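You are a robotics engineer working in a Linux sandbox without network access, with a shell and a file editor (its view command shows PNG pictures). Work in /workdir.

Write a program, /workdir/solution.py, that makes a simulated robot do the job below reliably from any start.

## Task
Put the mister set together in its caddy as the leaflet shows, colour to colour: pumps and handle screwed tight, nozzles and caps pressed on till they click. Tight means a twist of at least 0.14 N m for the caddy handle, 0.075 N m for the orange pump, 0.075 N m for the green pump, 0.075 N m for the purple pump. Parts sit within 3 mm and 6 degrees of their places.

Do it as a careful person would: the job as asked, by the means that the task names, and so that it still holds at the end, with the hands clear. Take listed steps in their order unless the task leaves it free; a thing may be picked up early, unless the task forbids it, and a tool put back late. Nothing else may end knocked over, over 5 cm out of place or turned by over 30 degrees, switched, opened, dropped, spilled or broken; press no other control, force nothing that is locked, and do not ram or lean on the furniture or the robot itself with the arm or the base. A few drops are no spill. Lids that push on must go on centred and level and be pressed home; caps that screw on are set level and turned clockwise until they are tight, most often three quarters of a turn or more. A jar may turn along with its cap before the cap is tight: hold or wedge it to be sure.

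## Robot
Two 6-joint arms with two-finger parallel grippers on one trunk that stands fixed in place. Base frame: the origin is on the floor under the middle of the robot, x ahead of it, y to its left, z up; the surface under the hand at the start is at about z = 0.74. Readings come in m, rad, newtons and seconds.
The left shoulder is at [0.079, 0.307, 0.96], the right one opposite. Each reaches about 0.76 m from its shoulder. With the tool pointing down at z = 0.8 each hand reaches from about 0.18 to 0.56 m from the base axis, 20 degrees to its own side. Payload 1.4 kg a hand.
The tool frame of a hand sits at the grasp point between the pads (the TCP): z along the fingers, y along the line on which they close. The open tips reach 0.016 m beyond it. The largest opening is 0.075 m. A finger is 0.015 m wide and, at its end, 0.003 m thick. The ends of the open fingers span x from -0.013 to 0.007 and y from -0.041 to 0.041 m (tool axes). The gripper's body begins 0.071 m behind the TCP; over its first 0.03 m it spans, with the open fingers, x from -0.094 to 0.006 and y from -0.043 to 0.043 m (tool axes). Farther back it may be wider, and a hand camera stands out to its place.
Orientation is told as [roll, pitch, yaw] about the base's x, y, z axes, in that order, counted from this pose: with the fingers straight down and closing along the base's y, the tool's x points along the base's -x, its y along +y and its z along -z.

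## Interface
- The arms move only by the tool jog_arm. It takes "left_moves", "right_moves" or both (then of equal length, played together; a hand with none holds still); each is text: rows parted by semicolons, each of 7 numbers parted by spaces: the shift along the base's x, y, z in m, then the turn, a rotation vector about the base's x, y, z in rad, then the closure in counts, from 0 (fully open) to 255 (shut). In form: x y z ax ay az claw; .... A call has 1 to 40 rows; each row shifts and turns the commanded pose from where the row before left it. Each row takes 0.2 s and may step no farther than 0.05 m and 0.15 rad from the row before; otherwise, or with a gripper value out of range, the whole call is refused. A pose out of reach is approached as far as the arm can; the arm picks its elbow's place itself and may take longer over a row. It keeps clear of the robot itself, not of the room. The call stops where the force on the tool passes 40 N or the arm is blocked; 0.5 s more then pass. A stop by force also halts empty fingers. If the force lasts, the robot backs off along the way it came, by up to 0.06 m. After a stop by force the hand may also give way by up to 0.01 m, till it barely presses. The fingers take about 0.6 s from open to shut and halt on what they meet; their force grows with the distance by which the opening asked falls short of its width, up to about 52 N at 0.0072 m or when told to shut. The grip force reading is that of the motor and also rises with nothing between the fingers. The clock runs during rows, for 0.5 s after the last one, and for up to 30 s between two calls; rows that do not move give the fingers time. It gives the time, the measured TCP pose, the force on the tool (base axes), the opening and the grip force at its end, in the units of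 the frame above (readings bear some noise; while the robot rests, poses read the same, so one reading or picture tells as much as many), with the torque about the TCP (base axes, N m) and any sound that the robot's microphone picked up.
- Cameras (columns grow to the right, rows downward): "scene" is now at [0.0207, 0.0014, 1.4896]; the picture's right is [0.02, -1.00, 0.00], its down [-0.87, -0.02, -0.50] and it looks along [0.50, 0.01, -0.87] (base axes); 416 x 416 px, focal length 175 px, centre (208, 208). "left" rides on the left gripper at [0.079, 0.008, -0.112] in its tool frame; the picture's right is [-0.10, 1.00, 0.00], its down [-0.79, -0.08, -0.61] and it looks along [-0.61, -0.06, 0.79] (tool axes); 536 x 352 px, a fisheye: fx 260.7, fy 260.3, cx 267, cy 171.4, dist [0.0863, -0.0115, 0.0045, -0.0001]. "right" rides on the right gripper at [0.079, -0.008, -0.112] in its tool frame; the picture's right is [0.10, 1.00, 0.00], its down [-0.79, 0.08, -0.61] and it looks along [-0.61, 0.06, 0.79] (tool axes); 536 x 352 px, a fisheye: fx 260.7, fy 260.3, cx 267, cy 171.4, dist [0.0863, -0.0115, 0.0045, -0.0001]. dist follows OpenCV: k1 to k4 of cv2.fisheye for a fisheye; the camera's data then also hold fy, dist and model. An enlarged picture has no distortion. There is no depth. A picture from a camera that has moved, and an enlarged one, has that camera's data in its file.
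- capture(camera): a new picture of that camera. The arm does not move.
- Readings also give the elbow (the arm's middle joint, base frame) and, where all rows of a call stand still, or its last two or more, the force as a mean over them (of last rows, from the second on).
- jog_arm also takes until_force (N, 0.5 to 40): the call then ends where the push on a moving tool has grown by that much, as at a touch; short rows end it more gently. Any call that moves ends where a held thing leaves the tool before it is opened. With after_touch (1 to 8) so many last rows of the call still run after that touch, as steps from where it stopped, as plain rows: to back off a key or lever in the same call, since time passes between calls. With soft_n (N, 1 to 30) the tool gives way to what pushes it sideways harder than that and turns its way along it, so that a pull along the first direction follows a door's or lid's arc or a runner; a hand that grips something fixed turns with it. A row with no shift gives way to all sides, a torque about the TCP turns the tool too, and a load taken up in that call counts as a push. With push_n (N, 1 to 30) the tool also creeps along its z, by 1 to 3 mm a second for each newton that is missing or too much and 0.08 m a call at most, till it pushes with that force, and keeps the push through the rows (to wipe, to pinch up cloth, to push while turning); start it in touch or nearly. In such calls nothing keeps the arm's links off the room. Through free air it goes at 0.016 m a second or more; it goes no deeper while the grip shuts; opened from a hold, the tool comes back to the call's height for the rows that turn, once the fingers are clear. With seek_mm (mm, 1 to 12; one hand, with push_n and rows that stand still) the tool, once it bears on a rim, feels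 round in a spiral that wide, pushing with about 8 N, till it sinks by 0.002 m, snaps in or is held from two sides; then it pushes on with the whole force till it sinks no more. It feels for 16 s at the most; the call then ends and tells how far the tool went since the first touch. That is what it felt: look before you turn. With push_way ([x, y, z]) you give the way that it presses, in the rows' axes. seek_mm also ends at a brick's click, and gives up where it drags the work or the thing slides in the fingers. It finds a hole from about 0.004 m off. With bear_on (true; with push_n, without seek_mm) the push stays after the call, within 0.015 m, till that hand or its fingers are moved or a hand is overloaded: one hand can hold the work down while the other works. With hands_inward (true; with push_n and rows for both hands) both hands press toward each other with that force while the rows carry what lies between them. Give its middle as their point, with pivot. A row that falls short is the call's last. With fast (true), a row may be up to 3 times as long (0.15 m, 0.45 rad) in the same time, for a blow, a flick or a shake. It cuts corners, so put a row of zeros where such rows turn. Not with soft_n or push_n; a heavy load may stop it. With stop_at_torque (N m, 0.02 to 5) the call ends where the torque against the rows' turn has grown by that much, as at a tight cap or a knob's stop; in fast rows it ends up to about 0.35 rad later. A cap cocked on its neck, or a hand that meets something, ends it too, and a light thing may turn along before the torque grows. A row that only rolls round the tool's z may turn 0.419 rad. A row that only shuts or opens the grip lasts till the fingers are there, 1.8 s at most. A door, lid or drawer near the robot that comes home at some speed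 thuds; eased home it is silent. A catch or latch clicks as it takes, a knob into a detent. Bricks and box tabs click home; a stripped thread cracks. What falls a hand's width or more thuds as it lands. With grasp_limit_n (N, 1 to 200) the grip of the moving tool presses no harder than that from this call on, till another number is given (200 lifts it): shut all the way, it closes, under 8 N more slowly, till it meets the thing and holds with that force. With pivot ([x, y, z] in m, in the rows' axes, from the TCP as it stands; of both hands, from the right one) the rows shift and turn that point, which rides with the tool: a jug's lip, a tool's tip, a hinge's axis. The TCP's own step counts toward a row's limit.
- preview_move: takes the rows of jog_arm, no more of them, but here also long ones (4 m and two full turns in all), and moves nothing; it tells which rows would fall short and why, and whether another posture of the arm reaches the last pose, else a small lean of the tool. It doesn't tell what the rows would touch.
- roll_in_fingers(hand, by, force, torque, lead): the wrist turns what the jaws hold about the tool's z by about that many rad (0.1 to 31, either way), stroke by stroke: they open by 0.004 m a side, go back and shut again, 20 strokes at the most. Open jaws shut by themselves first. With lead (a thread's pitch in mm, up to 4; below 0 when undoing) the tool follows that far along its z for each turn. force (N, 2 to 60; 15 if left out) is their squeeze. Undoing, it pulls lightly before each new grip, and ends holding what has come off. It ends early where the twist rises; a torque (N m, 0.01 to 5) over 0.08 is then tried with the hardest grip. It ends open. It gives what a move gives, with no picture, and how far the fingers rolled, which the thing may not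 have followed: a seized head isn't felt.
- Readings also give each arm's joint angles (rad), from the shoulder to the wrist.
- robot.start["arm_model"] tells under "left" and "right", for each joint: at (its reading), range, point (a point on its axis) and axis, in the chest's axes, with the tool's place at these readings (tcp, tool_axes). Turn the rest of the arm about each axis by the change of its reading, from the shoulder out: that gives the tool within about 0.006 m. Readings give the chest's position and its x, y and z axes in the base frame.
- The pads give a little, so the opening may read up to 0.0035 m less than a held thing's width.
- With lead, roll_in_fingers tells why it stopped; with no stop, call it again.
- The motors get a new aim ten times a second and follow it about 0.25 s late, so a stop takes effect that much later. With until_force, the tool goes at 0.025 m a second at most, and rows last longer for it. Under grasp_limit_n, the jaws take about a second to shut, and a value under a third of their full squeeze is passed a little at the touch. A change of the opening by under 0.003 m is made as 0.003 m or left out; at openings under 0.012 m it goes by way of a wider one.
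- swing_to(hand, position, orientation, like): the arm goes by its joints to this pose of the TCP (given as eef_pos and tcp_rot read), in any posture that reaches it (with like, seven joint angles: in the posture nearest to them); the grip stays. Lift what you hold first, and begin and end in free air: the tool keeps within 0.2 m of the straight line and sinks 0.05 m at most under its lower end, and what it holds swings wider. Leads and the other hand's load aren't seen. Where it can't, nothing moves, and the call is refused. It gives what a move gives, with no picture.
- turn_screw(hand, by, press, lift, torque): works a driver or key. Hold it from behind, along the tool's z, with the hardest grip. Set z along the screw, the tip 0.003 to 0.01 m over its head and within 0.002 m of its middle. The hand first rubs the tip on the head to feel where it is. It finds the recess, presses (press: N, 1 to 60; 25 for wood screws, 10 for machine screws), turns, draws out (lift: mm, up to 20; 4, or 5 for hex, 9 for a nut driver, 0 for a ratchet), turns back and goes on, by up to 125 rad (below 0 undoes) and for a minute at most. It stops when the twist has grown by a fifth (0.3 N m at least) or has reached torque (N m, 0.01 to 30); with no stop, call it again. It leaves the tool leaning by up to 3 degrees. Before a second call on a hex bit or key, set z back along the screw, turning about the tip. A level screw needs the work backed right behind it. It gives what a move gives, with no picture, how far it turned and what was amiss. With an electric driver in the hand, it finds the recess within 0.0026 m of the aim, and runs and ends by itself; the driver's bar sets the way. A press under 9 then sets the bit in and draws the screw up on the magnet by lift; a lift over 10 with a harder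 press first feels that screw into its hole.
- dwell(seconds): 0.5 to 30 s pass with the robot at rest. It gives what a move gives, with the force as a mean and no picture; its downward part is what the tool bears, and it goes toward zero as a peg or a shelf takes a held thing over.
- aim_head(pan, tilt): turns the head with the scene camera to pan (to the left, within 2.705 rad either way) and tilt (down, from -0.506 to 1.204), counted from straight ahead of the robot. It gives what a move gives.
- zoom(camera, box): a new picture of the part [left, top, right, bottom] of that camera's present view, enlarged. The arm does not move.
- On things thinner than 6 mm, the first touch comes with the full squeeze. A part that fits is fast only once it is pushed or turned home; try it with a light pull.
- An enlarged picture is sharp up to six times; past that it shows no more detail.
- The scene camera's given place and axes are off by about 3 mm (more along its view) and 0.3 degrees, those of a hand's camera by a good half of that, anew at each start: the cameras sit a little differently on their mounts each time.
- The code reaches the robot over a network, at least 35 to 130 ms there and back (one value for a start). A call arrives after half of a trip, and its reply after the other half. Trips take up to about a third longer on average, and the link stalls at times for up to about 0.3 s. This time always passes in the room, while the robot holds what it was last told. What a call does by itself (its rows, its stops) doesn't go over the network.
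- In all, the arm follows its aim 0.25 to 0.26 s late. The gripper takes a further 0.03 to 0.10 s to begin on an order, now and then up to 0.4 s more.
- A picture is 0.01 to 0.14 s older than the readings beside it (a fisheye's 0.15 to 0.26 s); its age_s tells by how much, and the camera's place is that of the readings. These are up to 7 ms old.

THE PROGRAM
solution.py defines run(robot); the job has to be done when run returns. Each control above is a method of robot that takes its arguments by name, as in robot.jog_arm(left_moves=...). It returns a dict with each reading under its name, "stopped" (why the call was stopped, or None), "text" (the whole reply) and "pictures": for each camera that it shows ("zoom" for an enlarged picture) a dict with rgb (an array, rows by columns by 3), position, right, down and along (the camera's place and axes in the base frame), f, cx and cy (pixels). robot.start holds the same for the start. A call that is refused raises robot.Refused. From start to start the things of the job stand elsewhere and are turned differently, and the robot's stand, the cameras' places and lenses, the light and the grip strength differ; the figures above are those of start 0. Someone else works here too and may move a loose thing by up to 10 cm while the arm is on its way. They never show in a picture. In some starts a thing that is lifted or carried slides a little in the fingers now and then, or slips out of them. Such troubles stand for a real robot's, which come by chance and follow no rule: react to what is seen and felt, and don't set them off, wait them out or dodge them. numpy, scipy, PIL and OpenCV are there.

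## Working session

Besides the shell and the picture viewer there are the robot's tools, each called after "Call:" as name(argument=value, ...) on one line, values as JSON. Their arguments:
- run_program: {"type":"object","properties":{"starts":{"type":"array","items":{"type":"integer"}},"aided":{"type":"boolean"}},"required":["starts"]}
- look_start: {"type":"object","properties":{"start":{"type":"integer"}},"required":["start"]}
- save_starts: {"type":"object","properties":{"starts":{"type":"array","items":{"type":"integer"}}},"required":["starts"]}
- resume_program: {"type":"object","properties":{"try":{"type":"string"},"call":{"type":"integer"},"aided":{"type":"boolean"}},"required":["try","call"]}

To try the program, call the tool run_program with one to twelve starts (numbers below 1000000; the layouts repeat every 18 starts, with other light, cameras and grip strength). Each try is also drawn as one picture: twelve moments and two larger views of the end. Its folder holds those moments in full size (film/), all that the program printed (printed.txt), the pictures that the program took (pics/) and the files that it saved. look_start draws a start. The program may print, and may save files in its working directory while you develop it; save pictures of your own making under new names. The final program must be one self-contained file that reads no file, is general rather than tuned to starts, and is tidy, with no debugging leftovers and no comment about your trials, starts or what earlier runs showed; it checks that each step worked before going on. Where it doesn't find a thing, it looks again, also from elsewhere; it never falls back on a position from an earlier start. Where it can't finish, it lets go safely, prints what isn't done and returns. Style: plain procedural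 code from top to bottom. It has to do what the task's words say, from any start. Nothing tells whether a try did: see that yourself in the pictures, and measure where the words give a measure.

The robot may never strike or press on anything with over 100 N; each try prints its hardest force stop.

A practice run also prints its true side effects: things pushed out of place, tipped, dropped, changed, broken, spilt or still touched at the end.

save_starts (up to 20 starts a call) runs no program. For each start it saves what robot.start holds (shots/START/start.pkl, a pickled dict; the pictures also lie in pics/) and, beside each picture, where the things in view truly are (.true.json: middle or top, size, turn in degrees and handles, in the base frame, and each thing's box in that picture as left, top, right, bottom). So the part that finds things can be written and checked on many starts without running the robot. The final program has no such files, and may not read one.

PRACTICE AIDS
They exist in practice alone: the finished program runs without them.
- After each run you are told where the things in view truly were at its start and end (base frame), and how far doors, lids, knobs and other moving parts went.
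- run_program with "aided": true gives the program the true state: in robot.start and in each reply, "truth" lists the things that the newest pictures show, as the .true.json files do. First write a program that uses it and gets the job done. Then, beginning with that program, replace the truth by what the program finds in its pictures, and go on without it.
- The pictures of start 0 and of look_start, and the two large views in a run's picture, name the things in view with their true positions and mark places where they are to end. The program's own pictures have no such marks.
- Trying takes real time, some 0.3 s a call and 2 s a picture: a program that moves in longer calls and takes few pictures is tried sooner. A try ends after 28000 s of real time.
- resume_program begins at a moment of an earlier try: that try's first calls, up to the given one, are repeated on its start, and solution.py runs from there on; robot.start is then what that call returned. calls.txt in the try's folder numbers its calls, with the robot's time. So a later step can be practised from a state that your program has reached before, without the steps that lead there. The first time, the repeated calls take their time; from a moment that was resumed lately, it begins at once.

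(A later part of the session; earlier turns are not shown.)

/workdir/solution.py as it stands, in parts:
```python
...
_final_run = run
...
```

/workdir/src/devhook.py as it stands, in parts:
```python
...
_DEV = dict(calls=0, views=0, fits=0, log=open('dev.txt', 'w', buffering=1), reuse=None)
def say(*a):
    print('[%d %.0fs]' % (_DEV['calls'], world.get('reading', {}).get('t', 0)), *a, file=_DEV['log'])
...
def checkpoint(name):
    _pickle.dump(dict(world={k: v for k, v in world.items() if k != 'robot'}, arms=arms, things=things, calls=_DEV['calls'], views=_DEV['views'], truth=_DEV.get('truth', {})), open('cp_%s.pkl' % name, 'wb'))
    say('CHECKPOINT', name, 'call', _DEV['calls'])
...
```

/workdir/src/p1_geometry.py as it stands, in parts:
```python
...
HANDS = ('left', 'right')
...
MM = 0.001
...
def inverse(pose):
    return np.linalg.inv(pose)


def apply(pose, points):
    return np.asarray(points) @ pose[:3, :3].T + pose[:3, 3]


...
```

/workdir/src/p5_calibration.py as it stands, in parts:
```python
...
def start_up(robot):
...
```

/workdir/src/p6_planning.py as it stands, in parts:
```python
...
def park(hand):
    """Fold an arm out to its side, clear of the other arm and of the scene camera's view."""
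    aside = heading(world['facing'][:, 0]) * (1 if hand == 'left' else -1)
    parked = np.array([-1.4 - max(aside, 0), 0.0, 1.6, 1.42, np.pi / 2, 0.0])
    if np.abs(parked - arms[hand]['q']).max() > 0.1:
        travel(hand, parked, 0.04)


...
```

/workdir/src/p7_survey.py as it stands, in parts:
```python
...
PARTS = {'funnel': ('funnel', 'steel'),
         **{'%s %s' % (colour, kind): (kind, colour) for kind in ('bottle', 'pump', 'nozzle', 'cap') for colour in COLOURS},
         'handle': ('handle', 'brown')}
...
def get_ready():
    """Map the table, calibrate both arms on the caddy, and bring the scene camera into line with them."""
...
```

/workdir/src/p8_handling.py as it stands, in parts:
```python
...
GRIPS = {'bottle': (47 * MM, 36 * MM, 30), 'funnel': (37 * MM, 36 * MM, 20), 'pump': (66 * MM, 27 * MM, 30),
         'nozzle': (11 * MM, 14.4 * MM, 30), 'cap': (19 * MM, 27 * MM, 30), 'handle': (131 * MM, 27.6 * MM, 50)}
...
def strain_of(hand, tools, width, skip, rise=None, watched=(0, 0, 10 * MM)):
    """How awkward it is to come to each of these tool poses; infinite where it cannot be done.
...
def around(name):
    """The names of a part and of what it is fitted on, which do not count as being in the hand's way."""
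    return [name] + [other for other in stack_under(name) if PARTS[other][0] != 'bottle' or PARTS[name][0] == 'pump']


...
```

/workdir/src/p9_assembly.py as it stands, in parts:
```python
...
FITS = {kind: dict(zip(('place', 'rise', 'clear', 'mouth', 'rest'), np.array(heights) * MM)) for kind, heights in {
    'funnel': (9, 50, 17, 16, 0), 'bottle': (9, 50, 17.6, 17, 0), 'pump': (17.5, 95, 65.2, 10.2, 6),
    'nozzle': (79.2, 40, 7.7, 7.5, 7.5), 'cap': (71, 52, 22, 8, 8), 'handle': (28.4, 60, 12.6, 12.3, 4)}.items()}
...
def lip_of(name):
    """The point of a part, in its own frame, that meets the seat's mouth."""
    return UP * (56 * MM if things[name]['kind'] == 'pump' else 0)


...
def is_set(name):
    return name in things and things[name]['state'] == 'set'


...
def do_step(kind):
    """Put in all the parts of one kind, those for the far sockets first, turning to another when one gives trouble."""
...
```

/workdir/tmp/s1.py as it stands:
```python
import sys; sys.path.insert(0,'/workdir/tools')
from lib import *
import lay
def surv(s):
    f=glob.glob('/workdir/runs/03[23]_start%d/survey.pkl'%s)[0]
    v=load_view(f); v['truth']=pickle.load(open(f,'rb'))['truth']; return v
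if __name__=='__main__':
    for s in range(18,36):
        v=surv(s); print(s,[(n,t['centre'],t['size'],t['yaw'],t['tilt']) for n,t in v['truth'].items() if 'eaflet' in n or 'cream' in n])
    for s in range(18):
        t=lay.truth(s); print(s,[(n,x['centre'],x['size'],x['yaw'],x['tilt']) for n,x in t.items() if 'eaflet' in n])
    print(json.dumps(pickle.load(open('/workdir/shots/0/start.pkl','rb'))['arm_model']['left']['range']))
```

```bash
cd /workdir && cat src/p8_handling.py
```

```text
# ---------------------------------------------------------------- choosing grasps

# For each kind: the height at which the pads take it, its width there and the squeeze (N).
GRIPS = {'bottle': (47 * MM, 36 * MM, 30), 'funnel': (37 * MM, 36 * MM, 20), 'pump': (66 * MM, 27 * MM, 30),
         'nozzle': (11 * MM, 14.4 * MM, 30), 'cap': (19 * MM, 27 * MM, 30), 'handle': (131 * MM, 27.6 * MM, 50)}
# Ways to grasp: how much wider than the part the jaws open, how deep it sits in them, and what that way costs.
GRASPS = ((20 * MM, 10 * MM, 0), (10 * MM, 10 * MM, 2), (10 * MM, 13 * MM, 4))
LEANS = np.radians(np.arange(-170, 181, 10))
YAWS = np.radians(np.arange(-180, 180, 12))
STAND_OFF = 50 * MM
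REGRASP_COST = 10


def hold_for(kind, lean, depth=10 * MM):
    """A part's pose in the tool's frame, with its axis crossing the pads and the fingers leaning against it."""
    height = GRIPS[kind][0]
    if abs(lean) > 1.7 and kind in ('cap', 'nozzle'):
        height = SHAPES[kind]['height'] - height
    return shift([-4 * MM, 0, depth]) @ inverse(tool_pose(UP * height, 0, lean))


def spins_of(pose):
    """The equal poses of a round part that let the jaws close level: all round if it stands, two if it lies."""
    if not is_lying(pose):
        return np.array([pose @ turn(UP * yaw) for yaw in YAWS])
    rise = heading(pose[2, :2])
    return np.array([pose @ turn(UP * yaw) for yaw in (rise, rise + np.pi)])


def strain_of(hand, tools, width, skip, rise=None, watched=(0, 0, 10 * MM)):
    """How awkward it is to come to each of these tool poses; infinite where it cannot be done.

    The tool comes along its fingers, or straight down from a rise. Its camera should see the watched point.
    """
    cost = np.full(len(tools), np.inf)
    index = np.flatnonzero(tools[:, 2, 2] < -0.3)
    if len(index):
        ways = np.array([tools[index]] * 3)
        ways[..., :3, 3] += np.array([0, 0.4, 1])[:, None, None] * (-STAND_OFF * tools[index, :3, 2] if rise is None else UP * rise)
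        q, room = motor_angles(hand, ways)
        balls = hand_balls(width)
        lowest = (tools[index, 2, :3] @ balls[:, :3].T - balls[:, 3]).min(1) + tools[index, 2, 3]
        usable = (room.min(0) > 0.03) & (lowest > world['table'] + 0.5 * MM)
        index, q, room = index[usable], q[:, usable], room.min(0)[usable]
    if len(index):
        gap = clearance(hand, q.reshape(-1, 6), balls, skip, -10 * MM).reshape(3, -1).min(0)
        sight = np.linspace(watched, arms[hand]['mount'][:3, 3], 16)[1:]
        sight = sight @ tools[index, :3, :3].transpose(0, 2, 1) + tools[index, None, :3, 3]
        blind = np.any([distance_to(thing, sight).min(1) < 2 * MM for thing in others_than(*skip)], axis=0)
        cost[index] = np.where(gap > 0.5 * MM, 3 * blind + (np.maximum(12 * MM - gap, 0) / (4 * MM)) ** 2
                               + (np.maximum(0.2 - room, 0) / 0.08) ** 2 + (np.maximum(1.25 - q[..., 2].min(0), 0) / 0.2) ** 2
                               + (np.arccos(-tools[index, 2, 2]) / 0.6) ** 2 + 0.3 * q[0, :, 5] ** 2, np.inf)
    return cost


def around(name):
    """The names of a part and of what it is fitted on, which do not count as being in the hand's way."""
    return [name] + [other for other in stack_under(name) if PARTS[other][0] != 'bottle' or PARTS[name][0] == 'pump']


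def best_grasp(hand, name, lean):
    """The easiest way to take a part with the fingers at this lean: cost, tool pose and opening."""
    thing = things[name]
    best = (np.inf, None, None)
    for extra, depth, price in GRASPS:
        if best[0] > price + 3:
            tools = spins_of(thing['pose']) @ inverse(hold_for(thing['kind'], lean, depth))
            width = GRIPS[thing['kind']][1] + extra
            cost = price + strain_of(hand, tools, width, around(name))
            if cost.min() < best[0]:
                best = (cost.min(), tools[np.argmin(cost)], width)
    return best


def best_spin(hand, name, hold):
    """The easiest way to bring a part down on its seat in this hold: the cost, and the part's pose."""
    kind = things[name]['kind']
    poses = spins_of(place_of(name))
    cost = 1.5 * strain_of(hand, poses @ inverse(hold), GRIPS[kind][1] + 8 * MM, around(name), FITS[kind]['rise'], hold[:3, 3])
    return cost.min(), poses[np.argmin(cost)]


def resting_places(name):
    """Poses in which a part can be put down on bare table, as groups of equal spins."""
    thing = things[name]
    spots = table_grid(0.02)
    spots = spots[outside_field(spots) < -0.01]
    tilts = SHAPES[thing['kind']]['tilts'][:2 if thing['pose'][2, 2] < -0.8 else 1]
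    room = np.min([distance_to(other, spots + UP * 0.01) for other in others_than(name)], axis=0)
    chosen = []
    for spot in spots[np.argsort(-room)][:np.sum(room > 0.035)]:
        if len(chosen) < 30 and all(length(spot - other) > 0.055 for other in chosen):
            chosen.append(spot)
    poses = [at_rest(thing['kind'], spot, yaw, tilt) for spot in chosen for tilt in tilts
             for yaw in (YAWS[::2] if np.sin(tilt) > 0.5 else [0])]
    balls = load_balls(thing['kind'], np.eye(4))[:, :3]
    points = np.array([apply(pose, balls) for pose in poses]).reshape(-1, len(balls), 3)
    free = np.min([distance_to(other, points).min(1) for other in others_than(name)], axis=0) > 0.012
    return [spins_of(pose) for pose, clear in zip(poses, free) if clear]


def resting_strain(hand, name, places, hold):
    """For each resting place, the strain of its easiest spin in this hold, and the number of that spin."""
    width = GRIPS[things[name]['kind']][1] + GRASPS[0][0]
    cost = strain_of(hand, np.concatenate(places) @ inverse(hold), width, [name], STAND_OFF)
    groups = np.split(cost, np.cumsum([len(place) for place in places])[:-1])
    return np.array([group.min() for group in groups]), [np.argmin(group) for group in groups]


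def detours(name, direct):
    """The cost from each hold, and from each resting place, to the seat when the part may be put down on the way."""
    places = resting_places(name)
    if not places:
        return direct, places, np.zeros(0)
    kind = things[name]['kind']
    strain = np.array([[resting_strain(hand, name, places, hold_for(kind, lean))[0] for lean in LEANS] for hand in HANDS])
    holding = direct
    for _ in range(3):
        resting = (strain + holding[..., None]).min((0, 1)) + REGRASP_COST
        holding = np.minimum(direct, (strain + resting).min(2))
    return holding, places, resting


def direct_costs(name):
    return np.array([[best_spin(hand, name, hold_for(things[name]['kind'], lean))[0] for lean in LEANS] for hand in HANDS])


def plan_pick(name):
    """The hand, tool pose and opening with which to take a part, so that it gets to its seat most easily."""
    grasps = [[best_grasp(hand, name, lean) for lean in LEANS] for hand in HANDS]
    first = np.array([[grasp[0] for grasp in row] for row in grasps])
    onward = direct_costs(name)
    if (first + onward).min() > first.min() + REGRASP_COST + 5:
        onward = detours(name, onward)[0]
    k, j = np.unravel_index(np.argmin(first + onward), first.shape)
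    say(' plan', name, HANDS[k], 'lean %.0f' % np.degrees(LEANS[j]), 'grasp %.1f onward %.1f' % (first[k, j], onward[k, j]))
    if not np.isfinite(first[k, j] + onward[k, j]):
        raise Trouble('neither hand can get the %s to its place' % name)
    return (HANDS[k], *grasps[k][j][1:])


def plan_put(hand, name):
    """Where to take a held part: whether to its seat or to a resting place, and in which pose."""
    hold = arms[hand]['hold']
    cost, pose = best_spin(hand, name, hold)
    if cost > REGRASP_COST + 5:
        _, places, resting = detours(name, direct_costs(name))
        if places:
            strain, spins = resting_strain(hand, name, places, hold)
            k = np.argmin(strain + resting)
            say(' put: direct %.1f, resting %.1f + %.1f' % (cost, strain[k], resting[k]), places[k][0][:3, 3] * 1000)
            if strain[k] + resting[k] < cost:
                return False, places[k][spins[k]]
    if not np.isfinite(cost):
        raise Trouble('the %s cannot be set down as it is held' % name)
    return True, pose


# ---------------------------------------------------------------- picking and putting down

def look_at(hand, name, reach):
    return look(hand, middle_of(things[name]), things[name]['extent'] + reach)


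def still_held(hand):
    return abs(arms[hand]['width'] + 1.5 * MM - GRIPS[things[arms[hand]['load']]['kind']][1]) < 4.5 * MM


def refit_load(hand, view):
    """Fit the held part's pose in the fingers to a picture; if it has slid or swung in them, search wider."""
    arm = arms[hand]
    thing, tool = things[arm['load']], tool_now(hand)
    pieces = [(thing['kind'], np.eye(4))]
    frame = shift(apply(tool, [-4 * MM, 0, 10 * MM])) @ turn(UP * (heading(tool[:, 1]) - np.pi / 2))
    pose, share, _ = fit(view, pieces, thing['pose'], frame, [0.7 * MM, 1 * MM, 1.5 * MM, 0.015, 0.04, 0.015], 3 * MM)
    for angle in (0, -0.15, 0.15, -0.35, 0.35, -0.6, 0.6) if share < 0.7 else ():
        start = frame @ turn([0, angle, 0]) @ inverse(frame) @ thing['pose']
        wide, wide_share, _ = fit(view, pieces, start, frame, [2 * MM, 1 * MM, 5 * MM, 0.015, 0.15, 0.015], 8 * MM)
        if wide_share > share + 0.1:
            pose, share = wide, wide_share
    if share < 0.45 or not still_held(hand):
        raise Trouble('the %s is not in the hand as it should be' % arm['load'])
    arm['hold'], thing['pose'] = inverse(tool) @ pose, pose


def pick(name):
    """Look at a part from close by, take it and lift it. Gives the hand that holds it."""
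    if is_lying(things[name]['pose']) and not things[name].get('seen closely'):
        look_closely(name)
    hand, tool, width = plan_pick(name)
    arm, thing = arms[hand], things[name]
    take_turn(hand)
    open_to(hand, FULL_OPENING if width > 45 * MM else width + 15 * MM)
    travel(hand, motor_angles(hand, tool @ shift(-UP * STAND_OFF))[0])
    open_to(hand, width)
    before = thing['pose']
    pose, score = fit_resting(look_at(hand, name, 20 * MM), name, before, 12 * MM)
    if score < 0.5:
        if thing['state'] == 'loose':
            del things[name]
        raise Trouble('the %s is not where it was' % name)
    thing['pose'] = pose
    tool = pose @ inverse(before) @ tool
    if not np.isfinite(strain_of(hand, tool[None], width - 3 * MM, around(name))[0]):
        raise Trouble('the %s has to be taken in another way' % name)
    glide(hand, tool @ shift(-UP * 25 * MM))
    glide(hand, tool, 0.3)
    squeeze(hand, GRIPS[thing['kind']][2])
    hold = inverse(tool_now(hand)) @ pose
    off_centre = apply(hold, UP * GRIPS[thing['kind']][0])[1]
    arm.update(load=name, hold=shift([0, -off_centre, 0]) @ hold)
    thing['state'] = 'held'
    if not still_held(hand):
        raise Trouble('the fingers have missed the %s' % name)
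    lift(hand, 40 * MM)
    refit_load(hand, look_at(hand, name, 5 * MM))
    return hand


def lift(hand, height):
    """Raise the tool, or as much of that as the arm can, keeping clear of what is over the hand's load."""
    tool = tool_now(hand)
    goals = np.array([shift(unit(UP - back * tool[:3, 2]) * height * share) @ tool for share in (1, 0.6) for back in (0, 0.6, 3)])
    paths = [line(hand, tool, goal) for goal in goals]
    balls, skip = balls_now(hand), around(arms[hand]['load']) if arms[hand]['load'] else ()
    gaps = [min(clearance(hand, path, balls, skip, -10 * MM)[len(path) // 3:].min(), 3 * MM) + min(room.min(), 0) for path, room in paths]
    follow(hand, paths[np.argmax(gaps)][0], 0.4)
    rest(hand)


def let_go(hand, state):
    """Ease off whatever the hand presses with, and open it."""
    arm = arms[hand]
    follow(hand, [arm['q']], learn=False)
    things[arm['load']]['state'], arm['load'] = state, None
    open_to(hand, arm['width'] + 10 * MM)


def back_off(hand):
    """Draw the open fingers back from a part, by the way that is clearest."""
    tool = tool_now(hand)
    paths = [line(hand, tool, shift(unit(up * UP - tool[:3, 2]) * 45 * MM) @ tool) for up in (1, 0, 10)]
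    balls = balls_now(hand)
    gaps = [min(clearance(hand, path, balls, (), -10 * MM).min(), 2 * MM) + min(room.min(), 0) for path, room in paths]
    follow(hand, paths[np.argmax(gaps)][0], 0.5)
    rest(hand)


def put_down(hand, name, pose):
    """Set a held part down on the table."""
    arm = arms[hand]
    travel(hand, motor_angles(hand, shift(UP * STAND_OFF) @ pose @ inverse(arm['hold']))[0], pace=0.7)
    rest(hand)
    refit_load(hand, look_at(hand, name, 5 * MM))
    tool = pose @ inverse(arm['hold'])
    lead = lead_down(hand, tool)
    plunge(hand, shift(UP * 10 * MM) @ tool, STAND_OFF - 10 * MM, lead)
    miss = tool_now(hand)[2, 3] - tool[2, 3] - 10 * MM
    plunge(hand, shift(-UP * (miss + 2 * MM)) @ tool, 21 * MM, lead)
    things[name].update({'out of sight': False, 'seen closely': True})
    let_go(hand, 'loose')
    things[name]['pose'] = shift((things[name]['pose'] - pose)[:3, 3] * [1, 1, 0]) @ pose
    back_off(hand)
    things[name]['pose'], score = fit_resting(look_at(hand, name, 20 * MM), name, things[name]['pose'], 10 * MM)
    if score < 0.5:
        del things[name]
        raise Trouble('the %s has not stayed where it was put' % name)
```

```bash
cd /workdir && cat src/p9_assembly.py
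```

```text
# ---------------------------------------------------------------- setting a part on its seat

# For each kind: the height of its place over its seat's foot, and how far above that place it begins its way down,
# passes over its seat, meets the seat's mouth, and comes to rest by itself.
FITS = {kind: dict(zip(('place', 'rise', 'clear', 'mouth', 'rest'), np.array(heights) * MM)) for kind, heights in {
    'funnel': (9, 50, 17, 16, 0), 'bottle': (9, 50, 17.6, 17, 0), 'pump': (17.5, 95, 65.2, 10.2, 6),
    'nozzle': (79.2, 40, 7.7, 7.5, 7.5), 'cap': (71, 52, 22, 8, 8), 'handle': (28.4, 60, 12.6, 12.3, 4)}.items()}


def seat_of(name):
    kind, colour = PARTS[name]
    return {'pump': '%s bottle' % colour, 'nozzle': '%s pump' % colour, 'cap': '%s pump' % colour}.get(kind, 'caddy')


def place_of(name):
    kind, colour = PARTS[name]
    across = {'bottle': SOCKETS.get(colour), 'funnel': FUNNEL_HOLE}.get(kind, (0, 0))
    return things[seat_of(name)]['pose'] @ shift([*across, FITS[kind]['place']])


def stack_under(name):
    """The parts that are set in the socket where this one belongs, from the bottle up."""
    below = itertools.takewhile(lambda other: other != name, PARTS)
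    return [other for other in below if PARTS[other][1] == PARTS[name][1] and other in things and things[other]['state'] == 'set']


def moved_to(pose, place):
    """A round part's pose, brought to a place with as little turning as it needs."""
    pose = swing(pose[:3, 2], place[:3, 2]) @ pose
    return shift(place[:3, 3] - pose[:3, 3]) @ pose


def refit_seat(view, name, reach):
    """Fit what a part goes on to a picture: the caddy, or the stack in its socket."""
    if seat_of(name) == 'caddy':
        before = things['caddy']['pose']
        pose, share, _ = fit(view, [('caddy', np.eye(4))], before, before @ shift(UP * CADDY_TOP),
                             [reach, reach, 0.7 * MM, 0.002, 0.002, 5 * reach], reach, others_than('caddy'))
        if share > 0.6:
            set_caddy(pose)
        return share
    stack = stack_under(name)
    before = things[stack[0]]['pose']
    pieces = [(things[part]['kind'], inverse(before) @ things[part]['pose']) for part in stack]
    upright = moved_to(before, shift(before[:3, 3]))
    pose, share, _ = fit(view, pieces, upright, upright, [reach, reach, 0.6 * MM, 0.008, 0.008, 0], reach, others_than(*stack))
    if share > 0.5:
        for part, (_, inner) in zip(stack, pieces):
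            things[part]['pose'] = pose @ inner
    return share


def look_at_seat(hand, name):
    """A picture of a part together with its seat."""
    ends = np.array([middle_of(things[name]), place_of(name)[:3, 3] - UP * 15 * MM])
    return look(hand, ends.mean(0), length(ends[1] - ends[0]) / 2 + (70 if seat_of(name) == 'caddy' else 30) * MM)


def check_both(hand, name, reach):
    """Measure the held part and its seat in one picture."""
    view = look_at_seat(hand, name)
    refit_load(hand, view)
    if refit_seat(view, name, reach) < 0.5:
        raise Trouble('the seat of the %s is not where it was' % name)


def lip_of(name):
    """The point of a part, in its own frame, that meets the seat's mouth."""
    return UP * (56 * MM if things[name]['kind'] == 'pump' else 0)


def enter(hand, name, spin):
    """Bring a held part down on its seat. Plunges that end in the air show by how much the aim must be trimmed."""
    arm, heights, lip = arms[hand], FITS[things[name]['kind']], lip_of(name)
    lead = lead_down(hand, shift(UP * heights['mouth']) @ spin @ inverse(arm['hold']))
    trim = np.zeros(3)

    def go_to(height, drop):
        goal = shift(offset) @ moved_to(spin, place_of(name)) @ shift(UP * height)
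        plunge(hand, shift(trim) @ goal @ inverse(arm['hold']), max(drop, height_over_place(name) - height), lead)
        miss = apply(things[name]['pose'], lip) - apply(goal, lip)
        say('   plunge to %.1f' % (height * 1000), 'miss', miss * 1000, 'trim', trim * 1000)
        return miss

    outward = level(azimuth_from(hand, spin[:3, 3]))
    for attempt, (out, across) in enumerate(((0, 0), (0, 0), (1, 0), (-1, 0), (0, 1), (0, -1), (1.5, 1), (-1.5, -1), (1.5, -1), (-1.5, 1))):
        offset = (out * outward + across * np.cross(UP, outward)) * 0.7 * MM
        if attempt == 0:
            trim = trim - go_to(heights['clear'] + 13 * MM, 18 * MM)
        trim = trim - go_to(heights['clear'] + 6 * MM, 18 * MM) * (0.8 if attempt == 0 else 0.3)
        check_both(hand, name, 3 * MM)
        for count in range(5):
            miss = go_to(heights['mouth'] + 4.5 * MM, 18 * MM)
            trim = trim - 0.5 * miss
            if length(miss[:2]) < (0.45 + 0.1 * count) * MM and abs(miss[2]) < 2 * MM:
                break
        sinks_in = heights['rest'] < heights['mouth'] - 5 * MM
        go_to(heights['mouth'] - (6 if sinks_in else 3) * MM, 27 * MM)
        if not sinks_in or height_over_place(name) < heights['mouth'] - 3 * MM:
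            return
    raise Trouble('the %s does not go in' % name)


def height_over_place(name):
    return apply(inverse(place_of(name)), things[name]['pose'][:3, 3])[2]


def inspect(hand, name, heights):
    """Look at a part that has been left on its seat at one of some heights. Gives its height over its place."""
    thing = things[name]
    thing['pose'] = place_of(name) @ shift(UP * heights[0])
    view = look_at_seat(hand, name)
    refit_seat(view, name, 4 * MM)
    starts = [place_of(name) @ shift(UP * height) for height in heights]
    others = others_than(name, *stack_under(name)[1:])
    pose, share, _ = max((fit(view, [(thing['kind'], np.eye(4))], start, start, [0.5 * MM, 0.5 * MM, 2 * MM, 0.02, 0.02, 0],
                              3 * MM, others) for start in starts), key=lambda result: result[1])
    off = apply(inverse(place_of(name)), pose[:3, 3])
    say('  inspect', name, 'off', off * 1000, 'tilt %.1f' % np.degrees(angle_between(pose[:3, 2], UP)), 'share %.2f' % share)
    if share < 0.5:
        del things[name]
        raise Trouble('the %s is not on its seat' % name)
    thing['pose'] = pose
    return off[2]


def press_home(hand, name):
    """Press a held part down harder and harder till it snaps, then ease off."""
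    arm = arms[hand]
    squeeze(hand, 45 if things[name]['kind'] == 'nozzle' else 35)
    aim, load = arm['aim'], bearing(hand, arm['q'], arm['hold'][:3, 3], 1.0)
    for force in range(4, 33, 4):
        text = send(hand, np.linspace(arm['aim'], aim + force * load, 3)[1:])['text']
        if 'snap' in text or 'click' in text:
            break
    say('  pressed to', force, 'height %.1f' % (height_over_place(name) * 1000))
    send(hand, np.linspace(arm['aim'], aim + 4 * load, force // 4 + 1)[1:])


def set_on_seat(hand, name, spin):
    """Bring a held part to its seat and leave it there, pushed home unless it is to be screwed."""
    arm, thing = arms[hand], things[name]
    heights = FITS[thing['kind']]
    travel(hand, motor_angles(hand, shift(UP * heights['rise']) @ spin @ inverse(arm['hold']))[0], pace=0.7)
    rest(hand)
    check_both(hand, name, 8 * MM)
    enter(hand, name, spin)
    if thing['kind'] in ('nozzle', 'cap'):
        press_home(hand, name)
    else:
        sink(hand, max(height_over_place(name) - heights['rest'], 0), apply(arm['hold'], lip_of(name)), 3)
    let_go(hand, 'loose')
    back_off(hand)
    screwed = thing['kind'] in THREADS
    height = inspect(hand, name, [heights['rest'] * screwed, heights['mouth']])
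    thing.update({'out of sight': True, 'seen closely': True})
    if height > heights['rest'] * screwed + 3 * MM or angle_between(thing['pose'][:3, 2], UP) > 0.09:
        raise Trouble('the %s has not gone home' % name)
    thing['state'] = 'started' if screwed else 'set'


# ---------------------------------------------------------------- screwing

# For each kind: the thread's pitch.
THREADS = {'pump': 3 * MM, 'handle': 1 * MM}
STROKE_STEP = np.radians(6)


def plan_strokes(name):
    """The hand, and its poses about the foot of a part, for the longest easy stroke clockwise."""
    kind, foot = things[name]['kind'], shift(place_of(name)[:3, 3] + UP * FITS[things[name]['kind']]['rest'] / 2)
    best = (-np.inf, None, None)
    for hand, lean in itertools.product(HANDS, np.radians(np.arange(-20, 61, 10))):
        yaws = azimuth_from(hand, foot[:3, 3]) + np.arange(np.pi, -np.pi, -STROKE_STEP)
        tools = np.array([turn(UP * yaw) for yaw in yaws]) @ inverse(hold_for(kind, lean))
        cost = strain_of(hand, foot @ tools, GRIPS[kind][1] + 12 * MM, around(name), 12 * MM)
        q = motor_angles(hand, foot @ tools)[0]
        cost[1:][np.abs(np.diff(q, axis=0)).max(1) > 0.4] = np.inf
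        for count in range(4, 19):
            windows = np.lib.stride_tricks.sliding_window_view(cost, count + 1)
            scores = 5 * np.log(count) - (windows.max(1) + windows.mean(1)) / 2
            if scores.max() > best[0]:
                best = (scores.max(), hand, tools[np.argmax(scores):][:count + 1])
                note = (np.degrees(lean), count * 6, windows[np.argmax(scores)].max())
    if best[1] is None:
        raise Trouble('neither hand has room to turn the %s' % name)
    say(' strokes', name, best[1], 'lean %.0f sweep %d cost %.1f' % note)
    return best[1:]


def twist_of(reading, hand, axis):
    """The clockwise twist (N m) that the hand gives about the upright line through a point."""
    lever = np.array(reading[hand + '_eef_pos']) - axis
    return (np.array(reading[hand + '_moment']) + np.cross(lever, reading[hand + '_ft_force']))[2]


def stroke_once(hand, name, tools, grip, push, **stop):
    """Grip a part, turn it while bearing down, let go and turn back. Gives the angle turned and the twist at its end."""
    arm, kind = arms[hand], things[name]['kind']
    tools = shift(things[name]['pose'][:3, 3]) @ tools
    axis = things[name]['pose'][:3, 3] + UP * GRIPS[kind][0]
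    point = apply(inverse(tools[0]), axis)
    path = motor_angles(hand, tools)[0]
    follow(hand, [path[0]], 0.3, learn=False)
    if abs(squeeze(hand, grip) + 1.5 * MM - GRIPS[kind][1]) > 4.5 * MM:
        raise Trouble('the fingers have missed the %s' % name)
    pressed = np.array([q + bearing(hand, q, point, push) for q in path])
    pressed += np.clip(np.gradient(pressed, axis=0) / 0.003, -1, 1) * arm['band'] - arm['bias']
    send(hand, np.linspace(arm['aim'], pressed[0], push // 5 + 2)[1:])
    before = tool_now(hand)
    try:
        reading = send(hand, pressed[1:], **stop)
    except Stopped as stopped:
        reading = stopped.args[1]
        if not stop or 'orque' not in str(reading['stopped']):
            raise
    turned = -rotation_vector(tool_now(hand) @ inverse(before))[2]
    twist = twist_of(reading, hand, axis)
    say('   stroke grip %d push %d: turned %.0f twist %.3f' % (grip, push, np.degrees(turned), twist), reading['stopped'],
        'at', (apply(tool_now(hand), point) - axis) * 1000, 'F', reading[hand + '_ft_force'])
    end = np.argmin(length(path - arm['q']))
    send(hand, np.linspace(arm['aim'], arm['q'] - arm['bias'], push // 5 + 2)[1:])
    open_to(hand, GRIPS[kind][1] + 12 * MM)
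    follow(hand, path[end::-1], 0.8, learn=False)
    return turned, twist, bool(reading['stopped'])


def screw_pump(hand, name, tools):
    """Run a pump down on its bottle, then tighten it while bearing down so hard that the bottle holds in its socket."""
    thing = things[name]
    height, turned, tightened = inspect(hand, name, [height_over_place(name)]), 0.0, 0.0
    while tightened < np.radians(240):
        if turned > np.radians(2200):
            raise Trouble('the %s does not run down its thread' % name)
        push = 24 if height < 1.5 * MM else 6 + 6 * int(turned / np.radians(400))
        angle = 0.0
        while angle < np.radians(130):
            angle += max(stroke_once(hand, name, tools, 45 if push > 10 else 25, min(push, 24))[0], STROKE_STEP)
        turned += angle
        tightened += angle * (push >= 24 and height < 1.5 * MM and turned > np.radians(750))
        height = inspect(hand, name, [max(height - angle / (2 * np.pi) * THREADS['pump'], 0), height])
    if height > 1.5 * MM:
        raise Trouble('the %s is not down on its bottle' % name)
    thing['state'] = 'set'


def screw_handle(hand, name, tools):
    """Turn the handle till two strokes in a row end early against a firm twist."""
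    thing = things[name]
    turned, checked, firm, limit = thing.get('turned', 0.0), -np.inf, 0, 0.17
    while firm < 2:
        if turned > np.radians(3000) or limit > 0.45:
            raise Trouble('the handle does not come tight')
        height = max(FITS['handle']['rest'] - turned / (2 * np.pi) * THREADS['handle'], 0)
        if turned > checked + np.radians(240):
            checked = turned
            inspect(hand, name, [height])
        thing['pose'] = place_of(name) @ shift(UP * height)
        angle, twist, stopped = stroke_once(hand, name, tools, 26 if turned < np.radians(1900) else 40, 8, stop_at_torque=limit)
        turned = thing['turned'] = turned + max(angle, STROKE_STEP)
        firm = firm + 1 if stopped and turned > np.radians(1000) else 0
        limit += 0.04 * (stopped and not firm)
    if inspect(hand, name, [0.0]) > 3.5 * MM:
        raise Trouble('the handle is not down on the caddy')
    thing['state'] = 'set'


def screw(name):
    hand, tools = plan_strokes(name)
    kind = things[name]['kind']
    start = shift(things[name]['pose'][:3, 3]) @ tools[0]
    take_turn(hand)
    open_to(hand, GRIPS[kind][1] + 16 * MM)
    travel(hand, motor_angles(hand, shift(unit(UP - start[:3, 2]) * 40 * MM) @ start)[0])
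    rest(hand)
    inspect(hand, name, [height_over_place(name)])
    glide(hand, shift(things[name]['pose'][:3, 3]) @ tools[0], 0.3)
    (screw_pump if kind == 'pump' else screw_handle)(hand, name, tools)
    back_off(hand)


# ---------------------------------------------------------------- the job

def holder():
    return next((hand for hand in HANDS if arms[hand]['load']), None)


def is_set(name):
    return name in things and things[name]['state'] == 'set'


def put_in(name):
    """Take a part from wherever it is to its place, putting it down on the way where one grasp will not do."""
    if name not in things:
        survey([name], 6)
    if name not in things:
        raise Trouble('the %s is not to be seen' % name)
    for _ in range(4):
        if things[name]['state'] in ('loose', 'held'):
            hand = holder() or pick(name)
            to_seat, pose = plan_put(hand, name)
            (set_on_seat if to_seat else put_down)(hand, name, pose)
    if things[name]['state'] == 'started':
        screw(name)
    if not is_set(name):
        raise Trouble('the %s does not get to its place' % name)


def recover():
    """After a trouble: get the hands clear, let go of what is not held properly, and look at the table again."""
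    world['upset'] = True
    for hand, arm in arms.items():
        name = arm['load']
        if name and still_held(hand):
            lift(hand, 60 * MM)
            try:
                refit_load(hand, look_at(hand, name, 10 * MM))
            except Trouble:
                say('the load is lost from sight')
        if name and not still_held(hand):
            let_go(hand, 'loose')
            del things[name]
        if not arm['load'] and tool_now(hand)[2, 3] < world['table'] + 0.2:
            open_to(hand, min(arm['width'] + 8 * MM, FULL_OPENING))
            back_off(hand)
    survey([], 0)


def do_step(kind):
    """Put in all the parts of one kind, those for the far sockets first, turning to another when one gives trouble."""
    names = sorted((name for name in PARTS if PARTS[name][0] == kind), key=lambda name: -length(place_of(name)[:2, 3]))
    tries = dict.fromkeys(names, 0)
    while names:
        name = arms[holder()]['load'] if holder() else min(names, key=tries.get)
        try:
            if tries[name] > 5:
                return
            put_in(name)
            names.remove(name)
        except Trouble as trouble:
            print('Trying again:', trouble.args[0])
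            say('TROUBLE', trouble.args[0])
            tries[name] += 1
            recover()


def run(robot):
    start_up(robot)
    try:
        get_ready()
        for kind in ('funnel', 'bottle', 'pump', 'nozzle', 'cap', 'handle'):
            do_step(kind)
            if not all(is_set(name) for name in PARTS if PARTS[name][0] == kind):
                break
    except Trouble as trouble:
        print('Giving up:', trouble.args[0])
    for hand in HANDS:
        park(hand)
    undone = [name for name in PARTS if not is_set(name)]
    print('Not done: ' + ', '.join(undone) if undone else 'The mister set is together.')
```

```bash
cd /workdir && cat src/devhook.py tools/build.py tools/lib.py tmp/pl.py exp/e19.py
```

```text
# ================= dev hooks (never in the final file)
import pickle as _pickle, time as _time, os as _os, traceback as _tb
np.set_printoptions(linewidth=200, suppress=True, precision=2)
_DEV = dict(calls=0, views=0, fits=0, log=open('dev.txt', 'w', buffering=1), reuse=None)
def say(*a):
    print('[%d %.0fs]' % (_DEV['calls'], world.get('reading', {}).get('t', 0)), *a, file=_DEV['log'])
class _Counting:
    def __init__(s, robot): s.r = robot; s.start = robot.start; s.Refused = robot.Refused
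    def __getattr__(s, name):
        def call(**k):
            _DEV['calls'] += 1
            r = getattr(s.r, name)(**k)
            extra = [l for l in r.get('text', '').split('\n') if l and not l.startswith(('left_', 'right_', 'chest', 'head', 't:', 'taken')) and 'joints allow' not in l and 'times; it has' not in l]
            if extra: say('  ROBOT', name, extra)
            if 'truth' in r: _DEV.setdefault('truth', {}).update({t['name']: t for t in r['truth']})
            return r
        return call
_look0, _fit0, _overview0, _find_part0, _find_block0 = look, fit, overview, find_part, find_block
def _keep(view):
    _DEV['views'] += 1; view['n'] = _DEV['views']
    _os.makedirs('v', exist_ok=True)
    _pickle.dump(dict(view={k: v for k, v in view.items() if k not in ('shades', 'smooth', 'blurred', 'tints', 'draw')}, arms=arms, things=things, table=world['table'],
                      world={k: v for k, v in world.items() if k not in ('robot', 'lens', 'reading', 'sightings', 'ways')}), open('v/%03d.pkl' % view['n'], 'wb'))
    cv2.imwrite('v/%03d.jpg' % view['n'], view['rgb'][..., ::-1])
    return view
def look(camera, point, radius): return _keep(_look0(camera, point, radius))
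def overview(): return _keep(_overview0())
def _draw(view, pieces, pose, share, others):
    im = view.setdefault('draw', np.clip(view['rgb'][..., ::-1] * 1.15, 0, 255).astype(np.uint8))
    P, T = visible_lines(view, pieces, pose, others)
    if len(P):
        for u in project(view, apply(pose, P)): cv2.circle(im, (int(round(u[0])), int(round(u[1]))), 1, (0, 255, 255) if share > .6 else (0, 0, 255), -1)
    cv2.imwrite('v/%03d.jpg' % view['n'], im)
    return len(P)
def fit(view, pieces, pose, frame, spread, reach, others=()):
    out = _fit0(view, pieces, pose, frame, spread, reach, others)
    if not _DEV.get('quiet'):
        n = _draw(view, pieces, out[0], out[1], others)
        d = six_of(inverse(frame) @ out[0] @ inverse(pose) @ frame)
        say('  fit v%d' % view['n'], view['camera'][0], '+'.join(p[0] for p in pieces), '%.2f n%d' % (out[1], n), (d[:3] * 1000).round(1), np.degrees(d[3:]).round(1))
    return out
def find_part(view, name, poses):
    _DEV['quiet'] = True; out = _find_part0(view, name, poses); _DEV['quiet'] = False
    if out[0] > .55: _draw(view, [(PARTS[name][0], np.eye(4))], out[1], out[0], others_than(name))
    if out[0] > .3: say('   try v%d' % view['n'], name, '%.2f' % out[0])
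    return out
def find_block(view, kind, spots, yaws):
    _DEV['quiet'] = True; out = _find_block0(view, kind, spots, yaws); _DEV['quiet'] = False
    return out
def checkpoint(name):
    _pickle.dump(dict(world={k: v for k, v in world.items() if k != 'robot'}, arms=arms, things=things, calls=_DEV['calls'], views=_DEV['views'], truth=_DEV.get('truth', {})), open('cp_%s.pkl' % name, 'wb'))
    say('CHECKPOINT', name, 'call', _DEV['calls'])
def restore(robot, path):
    d = _pickle.load(open('/workdir/runs/' + path, 'rb'))
    for store, key in ((world, 'world'), (arms, 'arms'), (things, 'things')): store.clear(); store.update(d[key])
    world['robot'] = robot; _DEV['calls'] = d['calls']; _DEV['views'] = d['views']; _DEV['truth'] = d['truth']
def run(robot):
    t0 = _time.process_time()
    try:
        experiment(_Counting(robot))
    except Exception:
        say(_tb.format_exc()); print(_tb.format_exc()[-600:])
    say('END cpu %.0f' % (_time.process_time() - t0))
    checkpoint('end')
import sys, glob
src = ''.join(open(f).read() for f in sorted(glob.glob('/workdir/src/p[0-9]*.py')))
if len(sys.argv) > 1:
    src += ('_final_run = run\n' if '\ndef run(' in src else '') + open('/workdir/src/devhook.py').read() + '\n' + ''.join(open(f).read() for f in sys.argv[1:])
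src = src.rstrip() + '\n'
import re, collections
dup = [n for n, c in collections.Counter(re.findall(r'^def (\w+)', src, re.M)).items() if c > 1 and n not in ('look', 'fit', 'run', 'overview', 'find_part', 'find_block', 'put_in')]
if dup: print('DUPLICATE', dup)
compile(src, 'solution.py', 'exec')
open('/workdir/solution.py', 'w').write(src)
"""offline access to the program's functions:  from lib import *"""
import glob, pickle, sys, json
exec(compile(''.join(open(f).read() for f in sorted(glob.glob('/workdir/src/p[0-9]*.py'))), 'prog', 'exec'))
np.set_printoptions(linewidth=200, suppress=True, precision=2)
def load_view(path):
    d = pickle.load(open(path if path.startswith('/') else '/workdir/runs/' + path, 'rb'))
    arms.clear(); arms.update(d['arms']); things.clear(); things.update(d['things']); world['table'] = d['table']; world.update(d.get('world', {}))
    return with_shades(d['view'])
def say(*a): VERB and print(*a)
VERB=[]
import sys,time; sys.path.insert(0,'/workdir/tmp')
from s1 import *
import lib
def load(s):
    d=pickle.load(open('/workdir/tmp/det%d.pkl'%s,'rb')); things.clear(); things.update(d['things']); arms.clear(); arms.update(d['arms'])
    world.clear(); world.update(table=.74,facing=d['facing'],upset=False)
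    T=dict(lay.truth(s%18)); T.update(d['truth']); unk=[]
    for n,(k,c) in PARTS.items():
        t=T.get({'funnel':'refill funnel','handle':'caddy handle'}.get(n,n))
        if t is None: continue
        if n not in things or length(middle_of(things[n])-t['centre'])>.015:
            if k=='pump':
                y=np.radians(t['yaw']+90); P=shift(t['centre'])@turn(UP*y)@turn([0,np.pi/2,0])@shift(-UP*.0435); unk.append(n)
            else: P=shift(np.array(t['centre'])-UP*t['size'][2]/2)
            things[n]=new_thing(k,P,c)
    for n in [n for n in things if 'clutter' in n]:
        if min(distance_to(things[n],middle_of(things[m])) for m in PARTS if m in things)<.02 or things[n]['extent']<.03: del things[n]
    return T,unk
if __name__=='__main__':
  for s in map(int,sys.argv[1:]):
    T,unk=load(s); log=[]; lib.say=lambda *a: log.append(a); t0=time.time(); out=[]
    for kind in ('funnel','bottle','pump','nozzle','cap','handle'):
        names=sorted((n for n in PARTS if PARTS[n][0]==kind),key=lambda n:-length(place_of(n)[:2,3]))
        for n in names:
            txt=kind[0]+n[0].upper()+('?' if n in unk else '')+':'
            try:
                for _ in range(4):
                    h,tool,w=plan_pick(n); l=log[-1]; arms[h].update(load=n,hold=inverse(tool)@things[n]['pose'])
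                    g=float(l[4].split()[1]); seat,pose=plan_put(h,n); c=best_spin(h,n,arms[h]['hold'])[0]; arms[h]['load']=None
                    txt+='%s%s(%.0f'%(h[0],l[3][5:],g)+(',%.0f)'%c if seat else ')>'); things[n]['pose']=pose
                    if seat: break
            except Trouble as e: txt+='FAIL'
            things[n]['pose']=place_of(n); things[n]['state']='set'
            if kind in THREADS:
                try: plan_strokes(n); w=log[-1][3].split(); txt+='s%s%s/%s/%.0f'%(log[-1][2][0],w[1],w[3],float(w[5]))
                except Trouble: txt+='sFAIL'
            out.append(txt)
    print(s%18,'%.0fs'%(time.time()-t0),' '.join(out),flush=True)
def errors_vs_truth():
    T = _DEV['truth']; out = []
    off = things['caddy']['pose'][:3, 3] - [*T['bamboo caddy']['centre'][:2], .74]
    for n in PARTS:
        t = T.get({'funnel': 'refill funnel', 'handle': 'caddy handle'}.get(n, n))
        if n not in things: out.append(n + ' MISSING')
        elif t:
            e = length(middle_of(things[n]) - off - t['centre']) * 1000
            if e > 8: out.append('%s e%.0f' % (n, e))
    return out
def experiment(robot):
    start_up(robot)
    _DEV['truth'] = {t['name']: t for t in robot.start['truth']}
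    get_ready()
    for n in PARTS:
        if n in things and is_lying(things[n]['pose']) and not things[n].get('seen closely'):
            try: look_closely(n)
            except Trouble as e: say(e)
    say('RESULT', errors_vs_truth(), [n for n in things if 'clutter' in n]); print(errors_vs_truth())
    checkpoint('ready')
    robot.aim_head(pan=2.6, tilt=-.4)
```

```bash
cd /workdir && python3 - <<'E'
import re
p='src/p8_handling.py'; s=open(p).read()
s=s.replace("rise=None, watched=(0, 0, 10 * MM)):","rise=None, watched=(0, 0, 30 * MM)):")
s=s.replace("The tool comes along its fingers, or straight down from a rise. Its camera should see the watched point.","The tool comes along its fingers, or straight down from a rise. On the way its camera should see the watched point.")
s=s.replace("index, q, room = index[usable], q[:, usable], room.min(0)[usable]","index, q, room, near = index[usable], q[:, usable], room.min(0)[usable], ways[1, usable]")
s=s.replace("sight = sight @ tools[index, :3, :3].transpose(0, 2, 1) + tools[index, None, :3, 3]","sight = sight @ near[:, :3, :3].transpose(0, 2, 1) + near[:, None, :3, 3]")
s=s.replace("(np.arccos(-tools[index, 2, 2]) / 0.6) ** 2","(1 + tools[index, 2, 2]) / 0.17")
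s=s.replace("""    cost = 1.5 * strain_of(hand, poses @ inverse(hold), GRIPS[kind][1] + 8 * MM, around(name), FITS[kind]['rise'], hold[:3, 3])""",
"""    cost = 1.5 * strain_of(hand, poses @ inverse(hold), GRIPS[kind][1] + 8 * MM, around(name), FITS[kind]['rise'],
                           apply(hold, lip_of(name)))""")
open(p,'w').write(s)
p='src/p9_assembly.py'; s=open(p).read()
s=s[:s.index('def run(robot):')]+'''def assemble():
    for kind in ('funnel', 'bottle', 'pump', 'nozzle', 'cap', 'handle'):
        do_step(kind)
        if not all(is_set(name) for name in PARTS if PARTS[name][0] == kind):
            break


def run(robot):
    start_up(robot)
    try:
        get_ready()
        assemble()
    except Trouble as trouble:
        print('Giving up:', trouble.args[0])
    for hand in HANDS:
        park(hand)
    undone = [name for name in PARTS if not is_set(name)]
    print('Not done: ' + ', '.join(undone) if undone else 'The mister set is together.')
'''
open(p,'w').write(s)
E
cat > exp/log.py <<'E'
def true_of(n): return _DEV.get('truth', {}).get({'funnel': 'refill funnel', 'handle': 'caddy handle', 'caddy': 'bamboo caddy'}.get(n, n))
_put_in0 = put_in
def put_in(name):
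    if is_set(name): return
    checkpoint('%s_%d' % (name.replace(' ', '_'), _DEV['calls']))
    _put_in0(name)
    t, c = true_of(name), true_of('caddy')
    say('DONE', name, t and c and ((np.array(t['centre']) - c['centre']) * 1000, {k: v for k, v in t.items() if k not in ('name', 'centre', 'size', 'box')}))
_recover0 = recover
def recover():
    _DEV['troubles'] = _DEV.get('troubles', 0) + 1
    say(_tb.format_exc()[-500:])
    if _DEV['troubles'] > _DEV.get('max troubles', 8): raise RuntimeError('too many troubles')
    _recover0()
E
cat > exp/full.py <<'E'
def experiment(robot):
    _final_run(robot)
E
sed -i "s/'find_block', 'put_in')/'find_block', 'put_in', 'recover')/" tools/build.py
python3 tools/build.py exp/log.py exp/full.py
```

```text
(no output)
```

Call:
run_program(starts=[36,40], aided=true)

```text
start 36: the program ran to its end; ended at 920 s after 532 calls; force stops 0; side effects: none; picture: runs/035_start36/film.png
truly, at the start (base frame, m): bamboo caddy middle [0.485, -0.008, 0.76], turned -175.0 degrees; orange bottle middle [0.542, 0.135, 0.782], turned 167.0 degrees; green bottle middle [0.446, 0.251, 0.782], turned 158.0 degrees; purple bottle middle [0.431, 0.403, 0.782], turned -9.0 degrees; refill funnel middle [0.461, -0.332, 0.813], turned -158.0 degrees; caddy handle middle [0.313, 0.251, 0.812], turned -164.0 degrees; orange pump middle [0.52, -0.453, 0.753], turned -14.0 degrees; orange nozzle middle [0.391, -0.151, 0.747], turned -151.0 degrees; orange cap middle [0.365, 0.131, 0.754], turned -11.0 degrees; green pump middle [0.373, -0.296, 0.752], turned -130.0 degrees; green nozzle middle [0.346, 0.044, 0.747], turned 33.0 degrees; green cap middle [0.353, 0.189, 0.754], turned -174.0 degrees; purple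 pump middle [0.563, -0.38, 0.753], turned -179.0 degrees; purple nozzle middle [0.534, -0.159, 0.747], turned 21.0 degrees; purple cap middle [0.288, 0.333, 0.754], turned 92.0 degrees; pump holder middle [0.451, -0.307, 0.775], turned -68.0 degrees
truly, at the end (base frame, m): bamboo caddy middle [0.486, -0.008, 0.76], turned -175.0 degrees; orange bottle middle [0.521, 0.034, 0.791], turned 149.0 degrees; green bottle middle [0.528, -0.044, 0.791], turned 165.0 degrees; purple bottle middle [0.449, -0.05, 0.791], turned -51.0 degrees; refill funnel middle [0.443, 0.027, 0.77], turned -115.0 degrees; caddy handle middle [0.313, 0.251, 0.812], turned -164.0 degrees; orange pump middle [0.52, -0.453, 0.753], turned -14.0 degrees; orange nozzle middle [0.391, -0.151, 0.747], turned -151.0 degrees; orange cap middle [0.365, 0.131, 0.754], turned -11.0 degrees; green pump middle [0.528, -0.044, 0.81], turned -179.0 degrees; green nozzle middle [0.346, 0.044, 0.747], turned 33.0 degrees; green cap middle [0.353, 0.189, 0.754], turned -174.0 degrees; purple pump middle [0.449, -0.05, 0.81], turned -134.0 degrees; purple nozzle middle [0.534, -0.159, 0.747], turned 21.0 degrees; purple cap middle [0.288, 0.333, 0.754], turned 92.0 degrees; pink mailer right front ear middle [0.319, 0.685, 0.741], turned to -0.0 degrees (shut 90.0, open 0.0)
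truly, parts that move: pink mailer right front ear turns from 90 (shut) to 0 (open) degrees: -0 at the start, -0 to -0 on the way, -0 at the end
Trying again: neither hand can get the orange pump to its place
Trying again: neither hand can get the orange pump to its place
Trying again: neither hand can get the orange pump to its place
Trying again: neither hand can get the orange pump to its place
Trying again: neither hand can get the orange pump to its place
Trying again: neither hand can get the orange pump to its place
Not done: orange pump, orange nozzle, green nozzle, purple nozzle, orange cap, green cap, purple cap, handle

start 40: the program ran to its end; ended at 1308 s after 725 calls; force stops 0; side effects: nozzle purple is still touched; picture: runs/035_start40/film.png
truly, at the start (base frame, m): bamboo caddy middle [0.526, -0.06, 0.76], turned -67.0 degrees; orange bottle middle [0.601, 0.308, 0.782], turned 155.0 degrees; green bottle middle [0.419, 0.15, 0.782], turned 103.0 degrees; purple bottle middle [0.604, 0.089, 0.782], turned 152.0 degrees; refill funnel middle [0.57, -0.323, 0.813], turned -165.0 degrees; caddy handle middle [0.459, 0.253, 0.812], turned -148.0 degrees; orange pump middle [0.43, -0.285, 0.753], turned 147.0 degrees; orange nozzle middle [0.369, -0.436, 0.747], turned 69.0 degrees; orange cap middle [0.346, 0.129, 0.754], turned -169.0 degrees; green pump middle [0.352, -0.174, 0.753], turned 15.0 degrees; green nozzle middle [0.518, -0.445, 0.747], turned -46.0 degrees; green cap middle [0.528, 0.276, 0.754], turned 6.0 degrees; purple pump middle [0.363, -0.342, 0.753], turned 161.0 degrees; purple nozzle middle [0.405, -0.3, 0.747], turned -111.0 degrees; purple cap middle [0.485, 0.161, 0.754], turned -92.0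 degrees; soap box middle [0.465, 0.435, 0.748], turned -84.0 degrees
truly, at the end (base frame, m): bamboo caddy middle [0.526, -0.06, 0.76], turned -68.0 degrees; orange bottle middle [0.476, -0.038, 0.791], turned 115.0 degrees; green bottle middle [0.548, -0.009, 0.791], turned 6.0 degrees; purple bottle middle [0.431, -0.569, 0.758], turned 86.0 degrees; refill funnel middle [0.505, -0.111, 0.77], turned -138.0 degrees; caddy handle middle [0.459, 0.253, 0.812], turned -148.0 degrees; orange pump middle [0.476, -0.038, 0.81], turned -154.0 degrees; orange nozzle middle [0.369, -0.436, 0.747], turned 69.0 degrees; orange cap middle [0.346, 0.129, 0.754], turned -169.0 degrees; green pump middle [0.548, -0.009, 0.811], turned 172.0 degrees; green nozzle middle [0.518, -0.445, 0.747], turned -46.0 degrees; green cap middle [0.528, 0.276, 0.754], turned 6.0 degrees; purple pump middle [0.45, -0.571, 0.758], turned 86.0 degrees; purple nozzle middle [0.059, -0.561, 1.017], turned 164.0 degrees; purple cap middle [0.485, 0.161, 0.754], turned -92.0 degrees; pink mailer right front ear middle [0.369, 0.635, 0.741], turned to -0.0 degrees (shut 90.0, open 0.0)
truly, parts that move: pink mailer right front ear turns from 90 (shut) to 0 (open) degrees: -0 at the start, -0 to -0 on the way, -0 at the end
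Trying again: the right arm stopped: stopped in row 2 (right hand): the arm was blocked; the commanded pose is now the measured one
Trying again: the seat of the purple nozzle is not where it was
Trying again: the seat of the purple nozzle is not where it was
Trying again: the seat of the purple nozzle is not where it was
Trying again: the seat of the purple nozzle is not where it was
Trying again: the seat of the purple nozzle is not where it was
Not done: orange nozzle, green nozzle, purple nozzle, orange cap, green cap, purple cap, handle
```

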